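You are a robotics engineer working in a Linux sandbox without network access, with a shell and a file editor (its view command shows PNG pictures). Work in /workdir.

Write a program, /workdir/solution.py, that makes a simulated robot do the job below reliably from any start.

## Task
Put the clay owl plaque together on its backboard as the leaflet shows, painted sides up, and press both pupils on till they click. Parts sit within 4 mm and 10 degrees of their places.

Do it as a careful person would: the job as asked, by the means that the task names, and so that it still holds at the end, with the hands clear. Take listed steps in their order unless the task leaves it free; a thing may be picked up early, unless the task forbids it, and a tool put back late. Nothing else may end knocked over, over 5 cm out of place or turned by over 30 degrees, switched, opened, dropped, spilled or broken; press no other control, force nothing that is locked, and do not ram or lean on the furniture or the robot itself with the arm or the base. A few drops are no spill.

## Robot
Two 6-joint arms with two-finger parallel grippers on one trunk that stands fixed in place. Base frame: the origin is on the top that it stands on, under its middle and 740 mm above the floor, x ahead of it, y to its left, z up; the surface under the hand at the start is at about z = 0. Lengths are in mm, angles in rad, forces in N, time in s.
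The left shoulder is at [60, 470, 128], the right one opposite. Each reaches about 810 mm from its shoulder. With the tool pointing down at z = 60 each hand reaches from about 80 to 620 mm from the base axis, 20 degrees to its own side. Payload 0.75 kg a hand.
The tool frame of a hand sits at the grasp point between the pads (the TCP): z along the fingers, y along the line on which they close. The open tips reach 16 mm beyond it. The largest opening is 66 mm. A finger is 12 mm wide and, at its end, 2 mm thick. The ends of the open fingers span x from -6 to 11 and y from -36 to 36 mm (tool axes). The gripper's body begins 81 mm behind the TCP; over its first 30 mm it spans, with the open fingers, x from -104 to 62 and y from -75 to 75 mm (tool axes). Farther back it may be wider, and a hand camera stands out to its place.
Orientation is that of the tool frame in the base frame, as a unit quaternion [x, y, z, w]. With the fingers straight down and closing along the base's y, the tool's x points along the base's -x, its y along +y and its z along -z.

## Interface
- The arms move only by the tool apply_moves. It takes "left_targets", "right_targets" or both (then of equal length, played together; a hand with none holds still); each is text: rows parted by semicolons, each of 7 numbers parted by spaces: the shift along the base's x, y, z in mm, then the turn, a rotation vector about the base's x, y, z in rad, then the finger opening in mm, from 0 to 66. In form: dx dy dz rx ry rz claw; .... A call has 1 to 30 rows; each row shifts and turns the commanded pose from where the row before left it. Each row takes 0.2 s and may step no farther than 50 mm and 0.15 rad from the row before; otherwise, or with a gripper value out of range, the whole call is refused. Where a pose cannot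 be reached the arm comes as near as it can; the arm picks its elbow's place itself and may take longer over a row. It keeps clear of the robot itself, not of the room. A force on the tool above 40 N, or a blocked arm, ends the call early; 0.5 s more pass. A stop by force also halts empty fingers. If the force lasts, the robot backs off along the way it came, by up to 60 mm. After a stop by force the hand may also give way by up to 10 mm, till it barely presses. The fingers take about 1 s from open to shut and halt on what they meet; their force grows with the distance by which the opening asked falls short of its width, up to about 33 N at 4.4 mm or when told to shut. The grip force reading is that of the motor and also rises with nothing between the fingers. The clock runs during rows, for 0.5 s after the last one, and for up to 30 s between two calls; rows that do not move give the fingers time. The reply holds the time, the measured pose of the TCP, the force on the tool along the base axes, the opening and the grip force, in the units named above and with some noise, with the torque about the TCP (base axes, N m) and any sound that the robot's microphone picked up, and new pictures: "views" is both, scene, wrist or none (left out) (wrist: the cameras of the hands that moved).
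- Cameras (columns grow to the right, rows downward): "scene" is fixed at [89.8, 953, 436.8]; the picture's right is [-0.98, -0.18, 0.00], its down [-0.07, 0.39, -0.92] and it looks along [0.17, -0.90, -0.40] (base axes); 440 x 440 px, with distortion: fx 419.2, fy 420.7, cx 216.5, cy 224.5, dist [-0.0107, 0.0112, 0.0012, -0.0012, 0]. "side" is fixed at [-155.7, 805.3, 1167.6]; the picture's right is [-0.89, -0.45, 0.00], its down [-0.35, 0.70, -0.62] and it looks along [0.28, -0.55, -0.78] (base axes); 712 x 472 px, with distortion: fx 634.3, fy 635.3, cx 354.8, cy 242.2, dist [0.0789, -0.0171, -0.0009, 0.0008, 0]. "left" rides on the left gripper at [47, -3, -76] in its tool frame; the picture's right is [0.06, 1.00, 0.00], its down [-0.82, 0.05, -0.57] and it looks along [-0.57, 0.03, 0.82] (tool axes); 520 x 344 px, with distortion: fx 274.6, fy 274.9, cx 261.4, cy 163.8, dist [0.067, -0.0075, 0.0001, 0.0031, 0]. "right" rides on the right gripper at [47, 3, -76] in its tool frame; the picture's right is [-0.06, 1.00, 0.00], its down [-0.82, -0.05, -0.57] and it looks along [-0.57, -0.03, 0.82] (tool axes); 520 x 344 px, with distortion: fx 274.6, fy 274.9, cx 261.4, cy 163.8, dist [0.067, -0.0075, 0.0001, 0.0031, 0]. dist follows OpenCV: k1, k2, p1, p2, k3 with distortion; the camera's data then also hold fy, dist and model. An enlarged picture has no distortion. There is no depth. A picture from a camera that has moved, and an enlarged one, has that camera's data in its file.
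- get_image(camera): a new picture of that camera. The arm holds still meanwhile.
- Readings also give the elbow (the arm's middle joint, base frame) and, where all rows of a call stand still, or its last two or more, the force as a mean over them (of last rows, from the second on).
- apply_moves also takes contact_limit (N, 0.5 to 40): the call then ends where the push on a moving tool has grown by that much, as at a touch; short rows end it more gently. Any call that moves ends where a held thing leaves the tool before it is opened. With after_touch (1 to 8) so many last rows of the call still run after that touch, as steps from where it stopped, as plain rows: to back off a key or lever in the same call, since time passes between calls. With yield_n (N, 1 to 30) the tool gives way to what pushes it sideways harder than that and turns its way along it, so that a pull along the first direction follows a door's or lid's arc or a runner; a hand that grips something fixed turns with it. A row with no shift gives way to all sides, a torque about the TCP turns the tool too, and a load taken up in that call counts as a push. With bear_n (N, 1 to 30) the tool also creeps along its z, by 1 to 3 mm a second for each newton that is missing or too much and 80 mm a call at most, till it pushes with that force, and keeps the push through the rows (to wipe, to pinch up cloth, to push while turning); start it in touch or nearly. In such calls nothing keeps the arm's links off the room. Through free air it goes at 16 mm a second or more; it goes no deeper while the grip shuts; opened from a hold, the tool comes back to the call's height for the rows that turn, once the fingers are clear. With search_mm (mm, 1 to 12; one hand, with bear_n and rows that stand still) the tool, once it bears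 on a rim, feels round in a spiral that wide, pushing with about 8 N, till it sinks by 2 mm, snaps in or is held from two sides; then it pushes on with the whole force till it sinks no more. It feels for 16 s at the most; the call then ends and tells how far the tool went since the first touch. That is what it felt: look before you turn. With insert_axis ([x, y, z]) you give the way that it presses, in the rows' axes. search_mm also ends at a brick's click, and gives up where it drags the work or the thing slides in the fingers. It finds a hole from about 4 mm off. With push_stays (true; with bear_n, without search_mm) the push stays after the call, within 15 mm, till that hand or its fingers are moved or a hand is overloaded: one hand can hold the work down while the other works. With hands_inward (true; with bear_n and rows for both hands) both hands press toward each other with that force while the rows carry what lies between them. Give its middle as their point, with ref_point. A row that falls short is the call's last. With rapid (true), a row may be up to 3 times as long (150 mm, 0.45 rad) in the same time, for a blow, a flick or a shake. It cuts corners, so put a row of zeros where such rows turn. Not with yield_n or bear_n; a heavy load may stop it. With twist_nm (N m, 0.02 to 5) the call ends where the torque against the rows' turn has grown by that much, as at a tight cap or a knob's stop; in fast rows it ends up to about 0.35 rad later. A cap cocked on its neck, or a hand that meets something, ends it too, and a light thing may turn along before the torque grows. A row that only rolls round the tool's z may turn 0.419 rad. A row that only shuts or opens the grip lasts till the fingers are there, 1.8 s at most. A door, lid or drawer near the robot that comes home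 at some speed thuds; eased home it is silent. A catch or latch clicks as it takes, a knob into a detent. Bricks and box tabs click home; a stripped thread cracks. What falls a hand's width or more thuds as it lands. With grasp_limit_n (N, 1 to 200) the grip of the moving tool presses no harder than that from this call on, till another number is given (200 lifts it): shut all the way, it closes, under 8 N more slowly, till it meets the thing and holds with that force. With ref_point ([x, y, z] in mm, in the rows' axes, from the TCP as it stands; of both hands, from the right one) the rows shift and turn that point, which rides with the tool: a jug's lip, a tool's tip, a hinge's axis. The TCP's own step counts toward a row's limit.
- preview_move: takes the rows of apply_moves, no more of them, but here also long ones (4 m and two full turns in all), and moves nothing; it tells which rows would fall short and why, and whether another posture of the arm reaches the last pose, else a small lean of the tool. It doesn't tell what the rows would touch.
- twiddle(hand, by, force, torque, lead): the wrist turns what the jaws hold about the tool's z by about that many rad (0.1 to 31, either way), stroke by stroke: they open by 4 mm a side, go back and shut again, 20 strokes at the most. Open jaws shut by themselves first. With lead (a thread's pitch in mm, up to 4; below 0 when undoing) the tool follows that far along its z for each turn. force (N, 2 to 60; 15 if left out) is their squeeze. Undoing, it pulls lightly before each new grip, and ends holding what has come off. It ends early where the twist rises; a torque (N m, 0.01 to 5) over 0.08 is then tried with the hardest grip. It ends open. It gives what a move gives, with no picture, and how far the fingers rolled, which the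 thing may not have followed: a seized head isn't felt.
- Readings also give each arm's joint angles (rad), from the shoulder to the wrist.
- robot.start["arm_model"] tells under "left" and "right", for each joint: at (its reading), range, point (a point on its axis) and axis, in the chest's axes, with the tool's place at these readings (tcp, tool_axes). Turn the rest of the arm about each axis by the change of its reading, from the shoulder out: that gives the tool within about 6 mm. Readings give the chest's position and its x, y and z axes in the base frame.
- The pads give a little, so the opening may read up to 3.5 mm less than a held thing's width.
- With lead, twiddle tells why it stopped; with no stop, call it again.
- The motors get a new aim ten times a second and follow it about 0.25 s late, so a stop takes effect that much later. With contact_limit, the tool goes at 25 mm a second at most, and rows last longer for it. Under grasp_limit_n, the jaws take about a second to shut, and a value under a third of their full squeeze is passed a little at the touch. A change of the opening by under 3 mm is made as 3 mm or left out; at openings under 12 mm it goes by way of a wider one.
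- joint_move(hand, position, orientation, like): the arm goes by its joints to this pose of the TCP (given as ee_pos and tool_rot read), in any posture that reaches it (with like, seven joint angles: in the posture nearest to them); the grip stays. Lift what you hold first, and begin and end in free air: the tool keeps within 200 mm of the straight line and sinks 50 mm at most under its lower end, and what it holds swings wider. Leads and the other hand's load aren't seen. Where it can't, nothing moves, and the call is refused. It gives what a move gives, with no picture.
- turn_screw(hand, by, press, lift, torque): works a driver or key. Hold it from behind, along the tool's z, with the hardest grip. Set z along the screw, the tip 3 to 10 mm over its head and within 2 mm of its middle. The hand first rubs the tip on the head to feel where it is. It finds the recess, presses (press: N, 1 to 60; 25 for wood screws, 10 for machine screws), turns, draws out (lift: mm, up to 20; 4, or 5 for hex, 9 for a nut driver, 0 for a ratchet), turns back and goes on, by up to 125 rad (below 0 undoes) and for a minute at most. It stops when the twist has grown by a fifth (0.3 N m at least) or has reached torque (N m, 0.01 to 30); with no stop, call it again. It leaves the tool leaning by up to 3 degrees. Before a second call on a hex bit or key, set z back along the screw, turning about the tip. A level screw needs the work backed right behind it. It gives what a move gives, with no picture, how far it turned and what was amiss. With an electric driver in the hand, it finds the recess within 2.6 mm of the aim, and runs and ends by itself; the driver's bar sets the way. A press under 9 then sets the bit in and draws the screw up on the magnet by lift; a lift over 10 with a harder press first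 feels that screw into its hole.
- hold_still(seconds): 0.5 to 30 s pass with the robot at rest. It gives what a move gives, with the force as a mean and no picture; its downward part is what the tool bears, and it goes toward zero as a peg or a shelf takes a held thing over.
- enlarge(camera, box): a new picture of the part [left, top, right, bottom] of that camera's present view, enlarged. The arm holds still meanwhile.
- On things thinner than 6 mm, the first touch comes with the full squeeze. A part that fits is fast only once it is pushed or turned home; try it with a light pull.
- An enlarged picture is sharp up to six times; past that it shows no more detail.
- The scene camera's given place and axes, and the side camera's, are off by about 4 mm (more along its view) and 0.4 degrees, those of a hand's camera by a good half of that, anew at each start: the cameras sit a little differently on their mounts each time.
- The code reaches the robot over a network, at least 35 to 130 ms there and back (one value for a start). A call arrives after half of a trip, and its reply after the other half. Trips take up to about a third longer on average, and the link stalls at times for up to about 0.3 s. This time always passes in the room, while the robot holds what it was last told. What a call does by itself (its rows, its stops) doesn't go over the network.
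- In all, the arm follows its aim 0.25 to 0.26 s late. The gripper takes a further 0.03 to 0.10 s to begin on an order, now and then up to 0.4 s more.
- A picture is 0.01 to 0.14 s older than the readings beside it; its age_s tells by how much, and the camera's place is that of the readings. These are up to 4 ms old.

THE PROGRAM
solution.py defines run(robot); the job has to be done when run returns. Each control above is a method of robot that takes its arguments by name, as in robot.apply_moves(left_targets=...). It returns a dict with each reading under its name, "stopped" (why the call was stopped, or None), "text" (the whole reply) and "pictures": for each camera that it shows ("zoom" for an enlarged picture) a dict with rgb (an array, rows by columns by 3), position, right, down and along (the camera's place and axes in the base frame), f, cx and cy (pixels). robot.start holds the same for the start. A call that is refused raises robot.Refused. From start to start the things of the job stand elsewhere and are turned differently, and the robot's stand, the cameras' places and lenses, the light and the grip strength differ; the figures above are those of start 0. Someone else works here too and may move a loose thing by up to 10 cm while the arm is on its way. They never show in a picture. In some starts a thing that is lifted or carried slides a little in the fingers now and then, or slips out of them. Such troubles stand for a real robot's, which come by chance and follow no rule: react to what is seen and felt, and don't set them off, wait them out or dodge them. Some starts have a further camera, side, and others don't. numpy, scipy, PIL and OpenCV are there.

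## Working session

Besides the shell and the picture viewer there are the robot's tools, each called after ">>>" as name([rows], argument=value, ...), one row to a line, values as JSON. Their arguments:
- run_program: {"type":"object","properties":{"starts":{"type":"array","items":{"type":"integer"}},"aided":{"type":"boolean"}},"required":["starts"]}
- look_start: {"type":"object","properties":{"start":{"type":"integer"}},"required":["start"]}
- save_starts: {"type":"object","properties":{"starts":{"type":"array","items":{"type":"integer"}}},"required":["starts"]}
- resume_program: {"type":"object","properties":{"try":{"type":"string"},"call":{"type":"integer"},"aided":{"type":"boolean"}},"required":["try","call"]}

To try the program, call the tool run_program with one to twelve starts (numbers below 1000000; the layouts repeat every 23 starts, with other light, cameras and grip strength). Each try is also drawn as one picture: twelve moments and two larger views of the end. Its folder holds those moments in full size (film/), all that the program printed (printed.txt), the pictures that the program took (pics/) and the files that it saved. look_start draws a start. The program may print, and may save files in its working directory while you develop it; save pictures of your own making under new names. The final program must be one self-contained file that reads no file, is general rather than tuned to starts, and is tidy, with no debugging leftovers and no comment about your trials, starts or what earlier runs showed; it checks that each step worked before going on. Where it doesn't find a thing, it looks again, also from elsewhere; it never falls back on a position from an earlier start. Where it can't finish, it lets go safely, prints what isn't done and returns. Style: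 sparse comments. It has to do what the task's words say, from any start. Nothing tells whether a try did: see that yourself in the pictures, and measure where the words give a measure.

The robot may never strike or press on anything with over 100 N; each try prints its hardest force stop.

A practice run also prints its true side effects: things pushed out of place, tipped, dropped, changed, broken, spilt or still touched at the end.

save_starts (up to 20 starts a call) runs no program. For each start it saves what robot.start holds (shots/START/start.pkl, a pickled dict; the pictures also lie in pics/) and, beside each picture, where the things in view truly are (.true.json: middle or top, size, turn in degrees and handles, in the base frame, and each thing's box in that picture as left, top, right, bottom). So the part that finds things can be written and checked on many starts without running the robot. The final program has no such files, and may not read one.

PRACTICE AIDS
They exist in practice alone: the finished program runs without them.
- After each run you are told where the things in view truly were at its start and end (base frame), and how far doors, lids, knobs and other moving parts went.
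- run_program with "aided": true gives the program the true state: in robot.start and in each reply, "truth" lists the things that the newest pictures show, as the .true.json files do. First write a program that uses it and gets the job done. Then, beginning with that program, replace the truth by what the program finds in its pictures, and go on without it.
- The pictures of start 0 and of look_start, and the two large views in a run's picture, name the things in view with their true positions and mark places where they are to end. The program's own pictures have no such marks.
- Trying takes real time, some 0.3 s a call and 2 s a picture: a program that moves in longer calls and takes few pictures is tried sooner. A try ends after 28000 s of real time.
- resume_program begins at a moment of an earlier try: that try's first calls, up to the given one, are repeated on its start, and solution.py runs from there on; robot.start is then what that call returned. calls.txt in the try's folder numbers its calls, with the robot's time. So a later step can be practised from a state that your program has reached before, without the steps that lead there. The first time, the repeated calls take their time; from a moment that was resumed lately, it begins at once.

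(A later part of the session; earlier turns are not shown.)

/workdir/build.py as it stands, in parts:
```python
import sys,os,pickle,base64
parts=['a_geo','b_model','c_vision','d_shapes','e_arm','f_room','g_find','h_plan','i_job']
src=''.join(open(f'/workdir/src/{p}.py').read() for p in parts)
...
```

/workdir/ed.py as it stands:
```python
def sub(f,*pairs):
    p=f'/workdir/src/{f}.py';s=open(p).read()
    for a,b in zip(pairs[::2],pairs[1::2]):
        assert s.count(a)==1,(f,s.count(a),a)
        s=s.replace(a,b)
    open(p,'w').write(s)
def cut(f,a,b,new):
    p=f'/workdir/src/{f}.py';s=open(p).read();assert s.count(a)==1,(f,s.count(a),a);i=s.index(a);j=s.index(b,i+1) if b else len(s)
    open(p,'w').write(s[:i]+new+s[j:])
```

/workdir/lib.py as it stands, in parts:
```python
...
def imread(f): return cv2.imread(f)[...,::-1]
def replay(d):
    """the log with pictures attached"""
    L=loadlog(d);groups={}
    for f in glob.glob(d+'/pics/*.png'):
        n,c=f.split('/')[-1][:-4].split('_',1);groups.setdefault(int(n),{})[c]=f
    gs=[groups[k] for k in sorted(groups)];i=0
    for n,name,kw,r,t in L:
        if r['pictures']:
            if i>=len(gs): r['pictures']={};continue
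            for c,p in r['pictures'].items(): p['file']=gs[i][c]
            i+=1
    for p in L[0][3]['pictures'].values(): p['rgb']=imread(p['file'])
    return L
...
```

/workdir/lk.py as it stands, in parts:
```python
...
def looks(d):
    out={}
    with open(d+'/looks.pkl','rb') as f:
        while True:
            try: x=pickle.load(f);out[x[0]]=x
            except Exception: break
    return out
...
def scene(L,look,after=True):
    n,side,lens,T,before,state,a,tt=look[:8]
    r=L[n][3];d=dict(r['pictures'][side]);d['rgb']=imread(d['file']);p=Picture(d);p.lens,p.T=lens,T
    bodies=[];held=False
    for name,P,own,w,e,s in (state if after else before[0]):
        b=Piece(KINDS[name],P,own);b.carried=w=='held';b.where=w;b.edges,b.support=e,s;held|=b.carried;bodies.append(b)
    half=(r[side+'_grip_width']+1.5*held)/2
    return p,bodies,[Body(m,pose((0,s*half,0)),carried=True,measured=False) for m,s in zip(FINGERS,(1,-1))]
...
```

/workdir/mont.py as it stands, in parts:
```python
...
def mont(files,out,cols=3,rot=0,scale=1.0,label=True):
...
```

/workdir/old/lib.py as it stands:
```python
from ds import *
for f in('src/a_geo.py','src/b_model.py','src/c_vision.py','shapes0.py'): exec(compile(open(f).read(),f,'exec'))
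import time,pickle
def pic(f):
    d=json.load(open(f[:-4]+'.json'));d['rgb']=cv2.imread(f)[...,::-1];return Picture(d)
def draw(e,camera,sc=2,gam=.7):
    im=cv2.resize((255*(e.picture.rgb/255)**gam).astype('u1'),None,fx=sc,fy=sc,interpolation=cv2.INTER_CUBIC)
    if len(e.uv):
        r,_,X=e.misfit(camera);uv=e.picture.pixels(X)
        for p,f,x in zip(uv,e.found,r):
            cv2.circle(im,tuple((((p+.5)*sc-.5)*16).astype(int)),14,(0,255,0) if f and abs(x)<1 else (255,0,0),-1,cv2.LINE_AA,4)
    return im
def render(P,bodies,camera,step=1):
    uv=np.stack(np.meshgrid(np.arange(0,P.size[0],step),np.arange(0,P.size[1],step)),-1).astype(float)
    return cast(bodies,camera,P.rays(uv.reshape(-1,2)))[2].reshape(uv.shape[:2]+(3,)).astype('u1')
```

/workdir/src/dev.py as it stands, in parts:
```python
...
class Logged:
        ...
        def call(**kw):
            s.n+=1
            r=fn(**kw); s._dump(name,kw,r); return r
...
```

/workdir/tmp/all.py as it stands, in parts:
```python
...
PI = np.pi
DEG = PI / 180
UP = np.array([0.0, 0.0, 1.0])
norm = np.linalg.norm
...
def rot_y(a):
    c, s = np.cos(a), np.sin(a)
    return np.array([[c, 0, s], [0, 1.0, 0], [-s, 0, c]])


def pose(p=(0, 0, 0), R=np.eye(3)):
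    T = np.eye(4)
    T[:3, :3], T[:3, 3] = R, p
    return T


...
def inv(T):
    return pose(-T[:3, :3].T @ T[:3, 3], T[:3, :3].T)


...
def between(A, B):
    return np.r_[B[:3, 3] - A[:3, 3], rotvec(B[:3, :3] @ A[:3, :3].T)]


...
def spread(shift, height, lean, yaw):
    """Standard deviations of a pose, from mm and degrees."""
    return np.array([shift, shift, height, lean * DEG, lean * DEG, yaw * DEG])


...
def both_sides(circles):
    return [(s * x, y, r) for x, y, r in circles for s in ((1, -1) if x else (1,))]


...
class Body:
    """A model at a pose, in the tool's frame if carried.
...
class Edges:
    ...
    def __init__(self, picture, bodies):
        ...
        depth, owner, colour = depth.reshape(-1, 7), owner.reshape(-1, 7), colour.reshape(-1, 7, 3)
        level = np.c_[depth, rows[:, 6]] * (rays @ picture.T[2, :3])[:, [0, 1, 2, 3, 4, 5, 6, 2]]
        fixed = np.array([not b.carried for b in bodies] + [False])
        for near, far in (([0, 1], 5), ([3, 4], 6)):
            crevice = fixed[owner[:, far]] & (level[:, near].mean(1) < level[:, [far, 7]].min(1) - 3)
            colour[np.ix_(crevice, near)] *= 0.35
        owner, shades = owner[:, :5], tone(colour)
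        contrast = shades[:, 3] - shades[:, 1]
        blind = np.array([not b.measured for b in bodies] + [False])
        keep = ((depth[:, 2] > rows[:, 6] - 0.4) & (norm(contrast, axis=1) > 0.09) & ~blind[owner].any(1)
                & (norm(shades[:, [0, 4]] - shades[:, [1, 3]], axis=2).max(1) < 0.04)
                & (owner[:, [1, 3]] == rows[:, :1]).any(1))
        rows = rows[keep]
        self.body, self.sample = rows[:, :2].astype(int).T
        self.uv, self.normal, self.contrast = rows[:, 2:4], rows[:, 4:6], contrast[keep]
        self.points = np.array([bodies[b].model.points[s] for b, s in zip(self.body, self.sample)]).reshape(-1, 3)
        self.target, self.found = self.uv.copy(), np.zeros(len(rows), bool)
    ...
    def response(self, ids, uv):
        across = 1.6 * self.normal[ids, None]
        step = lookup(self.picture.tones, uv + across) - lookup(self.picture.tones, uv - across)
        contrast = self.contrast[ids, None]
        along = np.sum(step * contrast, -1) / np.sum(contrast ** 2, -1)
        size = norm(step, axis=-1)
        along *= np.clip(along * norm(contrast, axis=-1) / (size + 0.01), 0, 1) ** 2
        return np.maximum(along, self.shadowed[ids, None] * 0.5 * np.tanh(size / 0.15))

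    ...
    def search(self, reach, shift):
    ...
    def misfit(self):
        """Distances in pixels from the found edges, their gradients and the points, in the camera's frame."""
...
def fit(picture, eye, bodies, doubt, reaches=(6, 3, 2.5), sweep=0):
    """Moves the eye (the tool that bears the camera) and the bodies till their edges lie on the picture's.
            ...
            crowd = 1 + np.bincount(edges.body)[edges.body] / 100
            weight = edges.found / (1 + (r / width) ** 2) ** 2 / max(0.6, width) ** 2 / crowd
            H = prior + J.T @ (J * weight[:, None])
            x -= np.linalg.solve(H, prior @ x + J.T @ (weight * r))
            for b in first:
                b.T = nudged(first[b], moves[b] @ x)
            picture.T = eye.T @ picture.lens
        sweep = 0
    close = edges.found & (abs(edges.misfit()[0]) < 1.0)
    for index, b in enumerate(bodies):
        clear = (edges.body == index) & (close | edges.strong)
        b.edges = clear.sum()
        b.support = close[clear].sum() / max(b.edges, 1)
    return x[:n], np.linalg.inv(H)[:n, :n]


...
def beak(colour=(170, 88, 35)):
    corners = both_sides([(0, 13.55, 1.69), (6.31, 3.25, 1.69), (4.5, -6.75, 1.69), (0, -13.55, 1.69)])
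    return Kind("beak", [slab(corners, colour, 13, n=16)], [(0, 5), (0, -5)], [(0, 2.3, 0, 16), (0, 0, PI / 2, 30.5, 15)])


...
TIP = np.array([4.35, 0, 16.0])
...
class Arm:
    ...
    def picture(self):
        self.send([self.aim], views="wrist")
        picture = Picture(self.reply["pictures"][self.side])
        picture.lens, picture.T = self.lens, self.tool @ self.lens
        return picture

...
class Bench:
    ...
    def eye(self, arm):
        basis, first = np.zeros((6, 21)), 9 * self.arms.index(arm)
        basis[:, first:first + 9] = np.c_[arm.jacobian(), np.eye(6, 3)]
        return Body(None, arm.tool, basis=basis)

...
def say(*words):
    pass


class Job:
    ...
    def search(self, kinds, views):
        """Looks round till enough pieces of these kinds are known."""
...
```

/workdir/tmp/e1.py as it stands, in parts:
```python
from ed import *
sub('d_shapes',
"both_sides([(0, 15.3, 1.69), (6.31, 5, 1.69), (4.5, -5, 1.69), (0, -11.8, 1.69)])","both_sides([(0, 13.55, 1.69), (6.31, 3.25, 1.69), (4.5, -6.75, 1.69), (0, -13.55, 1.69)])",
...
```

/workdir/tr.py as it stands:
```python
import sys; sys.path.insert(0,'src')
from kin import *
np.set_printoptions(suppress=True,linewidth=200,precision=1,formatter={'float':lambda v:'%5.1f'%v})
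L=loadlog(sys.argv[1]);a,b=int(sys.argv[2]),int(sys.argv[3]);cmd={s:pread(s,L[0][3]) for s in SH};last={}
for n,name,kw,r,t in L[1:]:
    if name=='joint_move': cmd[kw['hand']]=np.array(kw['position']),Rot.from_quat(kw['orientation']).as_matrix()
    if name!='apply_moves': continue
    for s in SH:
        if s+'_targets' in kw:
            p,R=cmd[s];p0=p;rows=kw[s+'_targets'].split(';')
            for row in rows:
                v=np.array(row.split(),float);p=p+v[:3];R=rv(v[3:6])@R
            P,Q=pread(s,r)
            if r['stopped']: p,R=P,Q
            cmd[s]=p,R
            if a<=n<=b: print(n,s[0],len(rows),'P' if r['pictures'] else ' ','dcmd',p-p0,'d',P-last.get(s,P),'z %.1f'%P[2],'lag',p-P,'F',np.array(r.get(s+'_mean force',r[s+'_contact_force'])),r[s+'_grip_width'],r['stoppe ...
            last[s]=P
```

View /workdir/tmp/a.png

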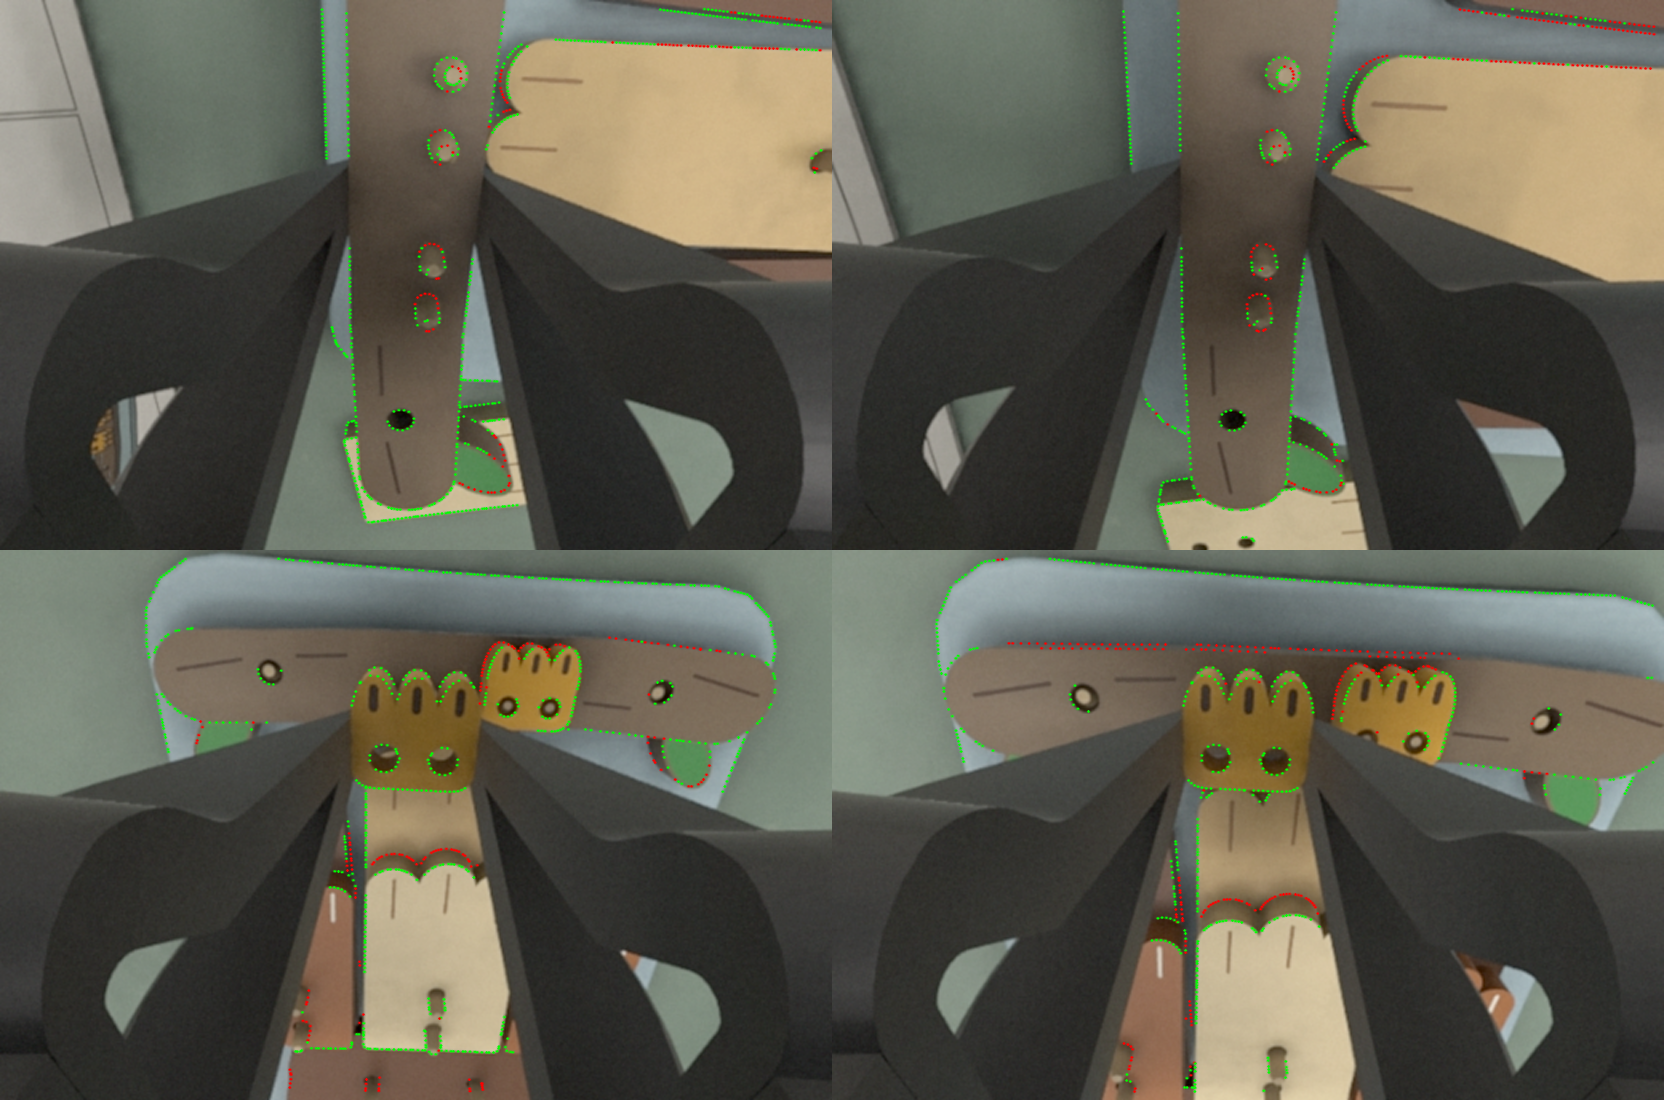

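```bash
cd /workdir && cat > pc.py <<'E'
# pc.py cols scale RUN:call... : plain pictures at or after these calls
from lib import *
ims=[];C={}
for a in sys.argv[3:]:
    d,n=a.split(':');L=C.setdefault(d,None) or replay('runs/'+d);C[d]=L
    e=next(e for e in L[int(n):] if e[3]['pictures']);im=imread(list(e[3]['pictures'].values())[0]['file']);s=float(sys.argv[2])
    im=cv2.resize((255*(im/255)**.75).astype('u1'),None,fx=s,fy=s,interpolation=cv2.INTER_AREA if s<1 else cv2.INTER_CUBIC);cv2.putText(im,f'{d} {e[0]}',(4,14),0,.45,(255,255,0));ims.append(im)
mont(ims,'tmp/a.png',int(sys.argv[1]))
E
python3 pc.py 3 1 020_start2:655 020_start2:657 020_start2:672 020_start0:54 020_start0:523 020_start0:527; grep -E "^(52[0-9]|53[0-9]) " runs/020_start0/say.txt | cut -c1-120;  grep -E "^(620|622) " runs/020_start2/say.txt | cut -c1-170; python3 tr.py runs/020_start0 520 528 | cut -c1-200
```

```text
522   gripped 50.7 of 52.56 miss [0.1 0.4 1.2]
524   look r []
524   hold [ 0.1  0.2 -0.  -0.1  0.  -0.3] 207 0.99
525   SETBACK stopped in row 19 (right hand): the held thing left the tool; the commanded pose is now the measured one
526   dropped short breast piece [ 340. -192.   54.]
531   look r []
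533   look r []
533   found short breast piece [ 353. -193.] 0.98 1.32
533 short breast piece 3.4 right tilt -30 open 66.0 
535   look r []
537   look r []
620   look r [('head', 228, 0.45), ('eye ring', 53, 0.42)]
620   hold [ 0.   0.  -0.1  1.2  0.1 -0.1] 36 0.97
622   look r [('head', 230, 0.44), ('eye ring', 53, 0.0), ('eye ring', 128, 0.77), ('pupil', 31, 0.71)]
622   hold [-4.4 -0.2  8.5 -5.4 25.8 -0.7] 40 0.9
520 r 3   dcmd [ -0.2   0.3  -4.0] d [  0.3   0.0  -4.3] z 18.6 lag [  0.9  -0.1   2.2] F [  3.1   3.3   5.1] 66.0 
521 r 3   dcmd [ -0.2   0.3  -1.5] d [ -0.2   0.0  -1.9] z 16.7 lag [  0.9   0.2   2.6] F [  2.7   3.7   6.2] 66.0 
522 r 2   dcmd [  0.0   0.0   0.0] d [ -0.6   0.1  -0.1] z 16.6 lag [  1.5   0.1   2.7] F [  1.4   2.4   8.2] 50.7 
523 r 6   dcmd [  1.0   1.7  40.4] d [ -2.6  -2.8  15.2] z 31.8 lag [  5.1   4.6  27.9] F [ -1.5  -2.6  -9.0] 50.7 
524 r 1 P dcmd [  0.0   0.0   0.0] d [  0.1   0.2   0.5] z 32.3 lag [  5.0   4.4  27.4] F [ -1.0  -1.6  -8.6] 50.7 
525 r 30   dcmd [-110.0 -78.1  -4.2] d [-105.0 -73.7  23.2] z 55.5 lag [  0.0   0.0   0.0] F [ -1.4  -2.2  -0.9] 0.0 stopped in row 19 (right hand): the held thing left the tool; the commanded pose is
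526 r 1   dcmd [  0.0   0.0   0.0] d [  0.0   0.0   0.0] z 55.5 lag [  0.0   0.0   0.0] F [ -1.7  -2.9  -1.2] 0.0 
527 r 2   dcmd [  0.0   0.0   0.0] d [  0.0   0.0   0.0] z 55.5 lag [  0.0   0.0   0.0] F [ -1.1  -1.9  -0.3] 6.0 
528 r 8   dcmd [  1.4   0.5  63.0] d [  0.1   0.1  51.0] z 106.5 lag [  1.3   0.4  12.0] F [ -1.8  -1.4  -8.6] 6.0 
```

View /workdir/tmp/a.png

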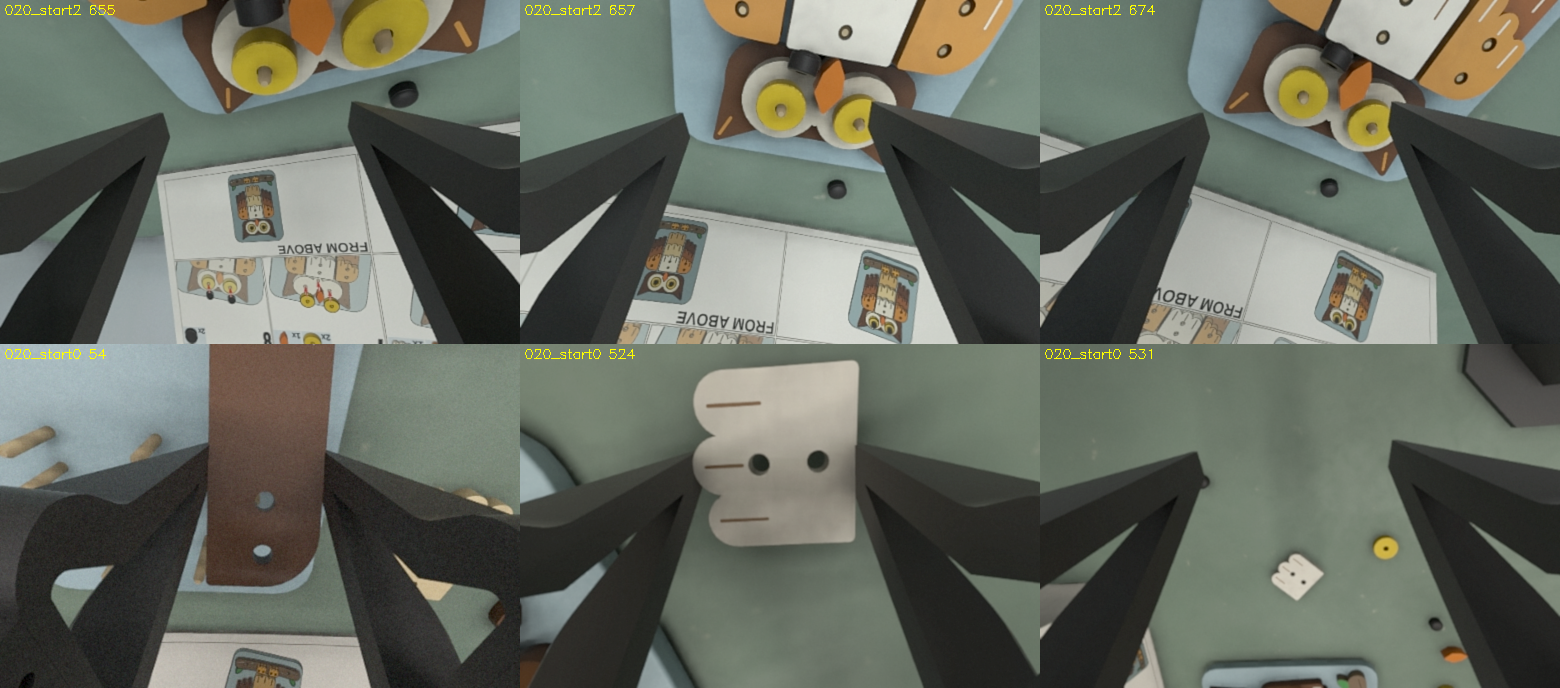

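```bash
cd /workdir && cat > tmp/e2.py <<'E'
from ed import *
sub('c_vision',
"""        return np.maximum(along, self.shadowed[ids, None] * 0.5 * np.tanh(size / 0.15))""",
"""        either_way = 0.5 * np.tanh(size / np.maximum(0.15, 0.55 * norm(contrast, axis=-1)))
        return np.maximum(along, self.shadowed[ids, None] * either_way)""",
"blind = np.array([not b.measured for b in bodies] + [False])","blind = np.array([b.carried and not b.measured for b in bodies] + [False])",
"""    close = edges.found & (abs(edges.misfit()[0]) < 1.0)
    for index, b in enumerate(bodies):
""","""    r, _, X = edges.misfit()
    for index, b in enumerate(bodies):
        close = edges.found & (abs(r) < np.maximum(1.0, (b.basis is not None) * 0.65 * picture.f[0] / X[:, 2]))
""")
sub('d_shapes',"both_sides([(0, 13.55, 1.69), (6.31, 3.25, 1.69), (4.5, -6.75, 1.69), (0, -13.55, 1.69)])","both_sides([(0, 12.45, 1.69), (6.31, 2.15, 1.69), (4.5, -7.85, 1.69), (0, -14.65, 1.69)])",
"[(0, 2.3, 0, 16), (0, 0, PI / 2, 30.5, 15)]","[(0, 1.2, 0, 16), (0, -1.1, PI / 2, 30.5, 15)]")
E
PYTHONPATH=. python3 tmp/e2.py; cat > t12.py <<'E'
from lk import *
def refit(p,bs,f,before):
    held=[b for b in bs if b.carried][0];eye=Body(None,p.T@inv(p.lens));back=[Body(b.model,b.T,measured=False) for b in bs if not b.carried]
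    cur=Body(held.model,before,spread(2,2,3,3),carried=True);fit(p,eye,f+back+[cur],np.eye(1),(5,3,2.5),8)
    pad,tries=pose(TIP-4*UP),[]
    for pitch,x,z in itertools.product(np.arange(-45,46,15)*DEG,(-8,0,8),(0,5)):
        tries.append(Body(held.model,pad@pose((x,0,z),rot_y(pitch))@inv(pad)@before,spread(4,4,8,4),carried=True))
        fit(p,eye,f+back+tries[-1:],np.eye(1),(8,4,2.5),12)
    tries.sort(key=lambda b:-(b.support-.6)*b.edges**.5)
    print('  now',cur.edges,round(cur.support,2),between(before,cur.T)*[1,1,1,57,57,57])
    for b in tries[:12:4]: print('     ',b.edges,round(b.support,2),between(before,b.T)*[1,1,1,57,57,57])
for d,ns,ref in(('020_start2',(620,622,626,644,651),617),('020_start0',(54,),0),('020_start0',(155,),0),('020_start0',(496,),0)):
    L=replay('runs/'+d);K=looks('runs/'+d)
    for n in ns:
        p,bs,f=scene(L,K[n]);before=[b for b in scene(L,K[ref or n],bool(ref))[1] if b.carried][0].T
        print(d,n);t=time.time();refit(p,bs,f,before)
print(time.time()-t)
E
python3 t12.py
```

```text
020_start2 620
  now 38 0.92 [ 0.1  0.  -0.4  1.6  0.3 -0.2]
      37 0.97 [ 0.  -0.1 -0.2  4.7  0.6  0. ]
      36 0.89 [ -2.6   0.4  -2.6  -2.6 -47.8  -0.1]
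      37 0.84 [ -3.3   0.1  -1.5  -0.4 -50.4  -0.2]
020_start2 622
  now 26 0.88 [-0.2 -0.   0.5  0.6 -0.2  0.1]
      24 0.96 [ -2.4   0.3  -2.5  -1.  -44.5   0.8]
      22 0.91 [ -0.2   0.7  -4.3  -2.7 -29.5   0.3]
      27 0.85 [-0.  -0.   1.4 -0.2  9.4 -0. ]
020_start2 626
  now 34 0.94 [ 0.1  0.  -0.3 -0.1  0.1 -0.2]
      34 1.0 [ 1.   0.2 -0.5 -2.3 11.6 -0.8]
      33 0.97 [ 0.3  0.1  0.1 -1.3  6.2 -0.6]
      34 0.91 [ 0.1  0.  -0.  -0.6  1.5 -0.2]
020_start2 644
  now 38 0.97 [ 0.  -0.  -0.1 -0.   0.2 -0.1]
      39 1.0 [ 0.   0.   0.2 -0.4  2.2  0. ]
      37 1.0 [ 0.5 -0.1  0.2  0.  10.8  0.2]
      39 0.97 [ 0.  -0.   0.1  0.1  1.7 -0.1]
020_start2 651
  now 44 0.93 [ 0.1  0.  -0.2 -0.2  0.  -0. ]
      44 0.93 [ 0.1  0.   0.1 -0.4  1.7  0. ]
      43 0.93 [ 0.6 -0.1  0.3  1.7 11.3  0.3]
      41 0.93 [ 0.3 -0.   0.7 -0.1 10.8 -1.1]
020_start0 54
  now 154 0.28 [ 0.9  0.9 -1.9 -0.7  0.5  1.4]
      164 0.92 [ -0.4   0.3  -9.6  -0.5 -25.6  -0.8]
      162 0.92 [ -0.4   0.3  -9.7  -0.4 -25.7  -0.8]
      162 0.72 [ -2.7   0.4 -10.6  -1.  -25.3  -0.9]
020_start0 155
  now 257 0.91 [-0.3 -0.   5.2  0.1  0.   0.1]
      231 0.93 [ 2.5  0.4  5.6 -3.1 -1.4  0.2]
      234 0.83 [-2.2 -0.2  5.5  1.3  0.7 -0. ]
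      228 0.5 [  9.3  -0.4   4.7   2.8 -10.4  -0.6]
020_start0 496
  now 131 0.32 [-1.5  1.  -1.9  0.1 -0.1  1.3]
      134 0.95 [-5.8  0.1 -0.2 -0.5 -0.4  1. ]
      136 0.9 [-5.6  0.2 -0.2 -0.7  0.5  1.1]
      135 0.49 [-5.2  0.3 -0.8 -0.6  0.8  1.3]
1.9699227809906006
```

```bash
cd /workdir && cat > st.py <<'E'
# summary of runs: only what is out of the ordinary
import sys,re,numpy as np
for d in sys.argv[1:]:
    print('##',d);seat='';tries=0;out=[];prev=None
    def put(l):
        global prev
        k=re.sub(r'^\d+','',l)
        if k!=prev: print('  ',l[:130])
        prev=k
    for l in open(d+'/say.txt'):
        l=' '.join(l.split());n=l.split()[0] if l else ''
        if '== seat' in l: seat=' '.join(l.split()[4:-2]);tries=0;continue
        m=re.match(r'(\d+) (hold|seated|sunk \w+ drop \S+) \[(.*)\] (\S+) ?([\d.]*)',l)
        if m:
            v=np.array(m[3].split(),float);nv=np.linalg.norm
            if m[2]=='hold' and (nv(v[:3])>2 or nv(v[3:])>6 or float(m[5])<0.75): put(f'{l} {seat}')
            if m[2]=='seated' and (nv(v[:2])>1.7 or abs(v[2])>(3 if seat=='pupil' else 1.6) or nv(v[3:5])>3 or float(m[5])<0.65): put(f'{l} {seat}')
            if m[2][:4]=='sunk':
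                tries+=1
                if 'False' in l and v[2]-float(m[2].split()[-1])>3: put(f'{l} {seat}')
        elif re.search('SETBACK|dropped|drag|stray|Traceback|Error|hunt|pulse|adopt|tumble',l): put(f'{l[:90]} | {seat}')
E
python3 st.py runs/020_start[45]; python3 st.py runs/020_start[02] | grep -v SETBACK; awk '$1>=30 && $1<=48' runs/020_start5/say.txt | cut -c1-100;  python3 tr.py runs/020_start5 36 46 | cut -c1-130
```

```text
## runs/020_start4
   128 SETBACK it has moved | long breast piece
   168 SETBACK it isn't where it was | branch
   194 SETBACK the backboard isn't where it was | branch
   460 SETBACK the backboard isn't where it was | foot
   521 seated [ 0. -0.7 0. -0.7 0.1 0.1] 124 0.6 foot
## runs/020_start5
   46 SETBACK the hand won't settle over it | long left wing
   317 SETBACK it has moved | foot
   322 SETBACK it lies otherwise than planned for | foot
   390 seated [-0.2 0.2 -0. -0.5 0.4 0.3] 99 0.62 foot
   540 sunk False drop 0.0 [ 0.9 1.3 8.9 0.8 -0.2 0.4] 14.67 beak
   554 seated [-1.7 -0.3 -0.1 -0.2 -0.6 0.2] 85 0.56 beak
## runs/020_start0
   54 hold [ -0.6 0.3 -9.5 -0.7 -25.5 -0.8] 172 0.93 long left wing
   155 hold [-0.3 -0.1 5.2 0.3 0. 0.1] 252 0.92 branch
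   496 hold [-5.7 0.1 -0.3 -0.5 -0. 1.1] 135 0.94 short right wing
   526 dropped short breast piece [ 340. -192. 54.] | short breast piece
## runs/020_start2
   602 hold [-1.3 -0.2 0.9 0.2 -8.3 0.1] 73 0.81 eye ring
   622 hold [-4.4 -0.2 8.5 -5.4 25.8 -0.7] 40 0.9 pupil
   655 seated [0. 0. 0. 0. 0. 0.] 41 0.0 pupil
31   look l []
31   found long left wing [265. 355.] 1.0 1.41
34   look l []
34   found short left wing [100.   2.] 0.89 1.24
38   look r []
38   found pupil [ 199. -435.] 1.0 1.4
38   found short right wing [ 221. -367.] 0.99 1.33
38   found face [ 634. -403.] 0.77 1.09
38 == seat 0 long left wing t 103.3
38 long left wing 0.6 left tilt 0 open 60.0 
41   look l []
43   look l []
46   approach 3 2.6 -1.2
46   SETBACK the hand won't settle over it
36 l 6   dcmd [  9.4  41.9  -3.4] d [  8.6  43.4  -3.3] z 214.3 lag [ -2.0  -0.2   4.7] F [ 13.0  -2.5   5.2] 66.0 
37 r 11   dcmd [110.0 143.2  33.7] d [105.7 140.9  34.3] z 245.6 lag [  1.5   2.5   5.4] F [-12.9  -6.0  -7.2] 66.0 
38 r 1 P dcmd [  0.0   0.0   0.0] d [  0.1   0.1   0.1] z 245.7 lag [  1.4   2.4   5.3] F [-12.5  -5.7  -6.7] 66.0 
39 r 11   dcmd [-110.4 -142.3 -34.2] d [-107.2 -139.6 -34.9] z 210.8 lag [ -1.8  -0.3   6.0] F [ 11.6   2.7   4.6] 66.0 
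40 l 25   dcmd [  1.4 -58.6 -143.9] d [ -1.6 -58.5 -138.7] z 75.6 lag [  1.0  -0.3  -0.5] F [ -0.6  -0.5   5.7] 60.1 
41 l 1 P dcmd [  0.0   0.0   0.0] d [ -0.1   0.0  -0.1] z 75.5 lag [  1.1  -0.3  -0.4] F [ -0.3   0.5   5.4] 60.1 
42 l 7   dcmd [-17.9 -11.6 -31.5] d [-16.3 -10.7 -29.9] z 45.6 lag [ -0.6  -1.2  -2.1] F [  2.8  -0.1   6.8] 60.1 
43 l 1 P dcmd [  0.0   0.0   0.0] d [ -0.1   0.1  -0.7] z 44.9 lag [ -0.5  -1.3  -1.4] F [  1.3   1.4   6.3] 60.1 
44 l 4   dcmd [ -2.6   0.2  -8.3] d [ -2.0   0.0  -7.9] z 37.0 lag [ -1.0  -1.1  -1.8] F [  2.9   0.3   6.9] 60.1 
45 l 3   dcmd [ -0.3   0.4  -3.7] d [ -1.5   0.7  -4.9] z 32.1 lag [  0.2  -1.4  -0.6] F [  2.1  -0.4   7.0] 60.1 
46 l 3   dcmd [  1.0  -0.1  -2.4] d [ -1.2   0.7  -3.1] z 29.0 lag [  2.4  -2.2   0.1] F [ -2.9   1.9   3.6] 60.1 
```

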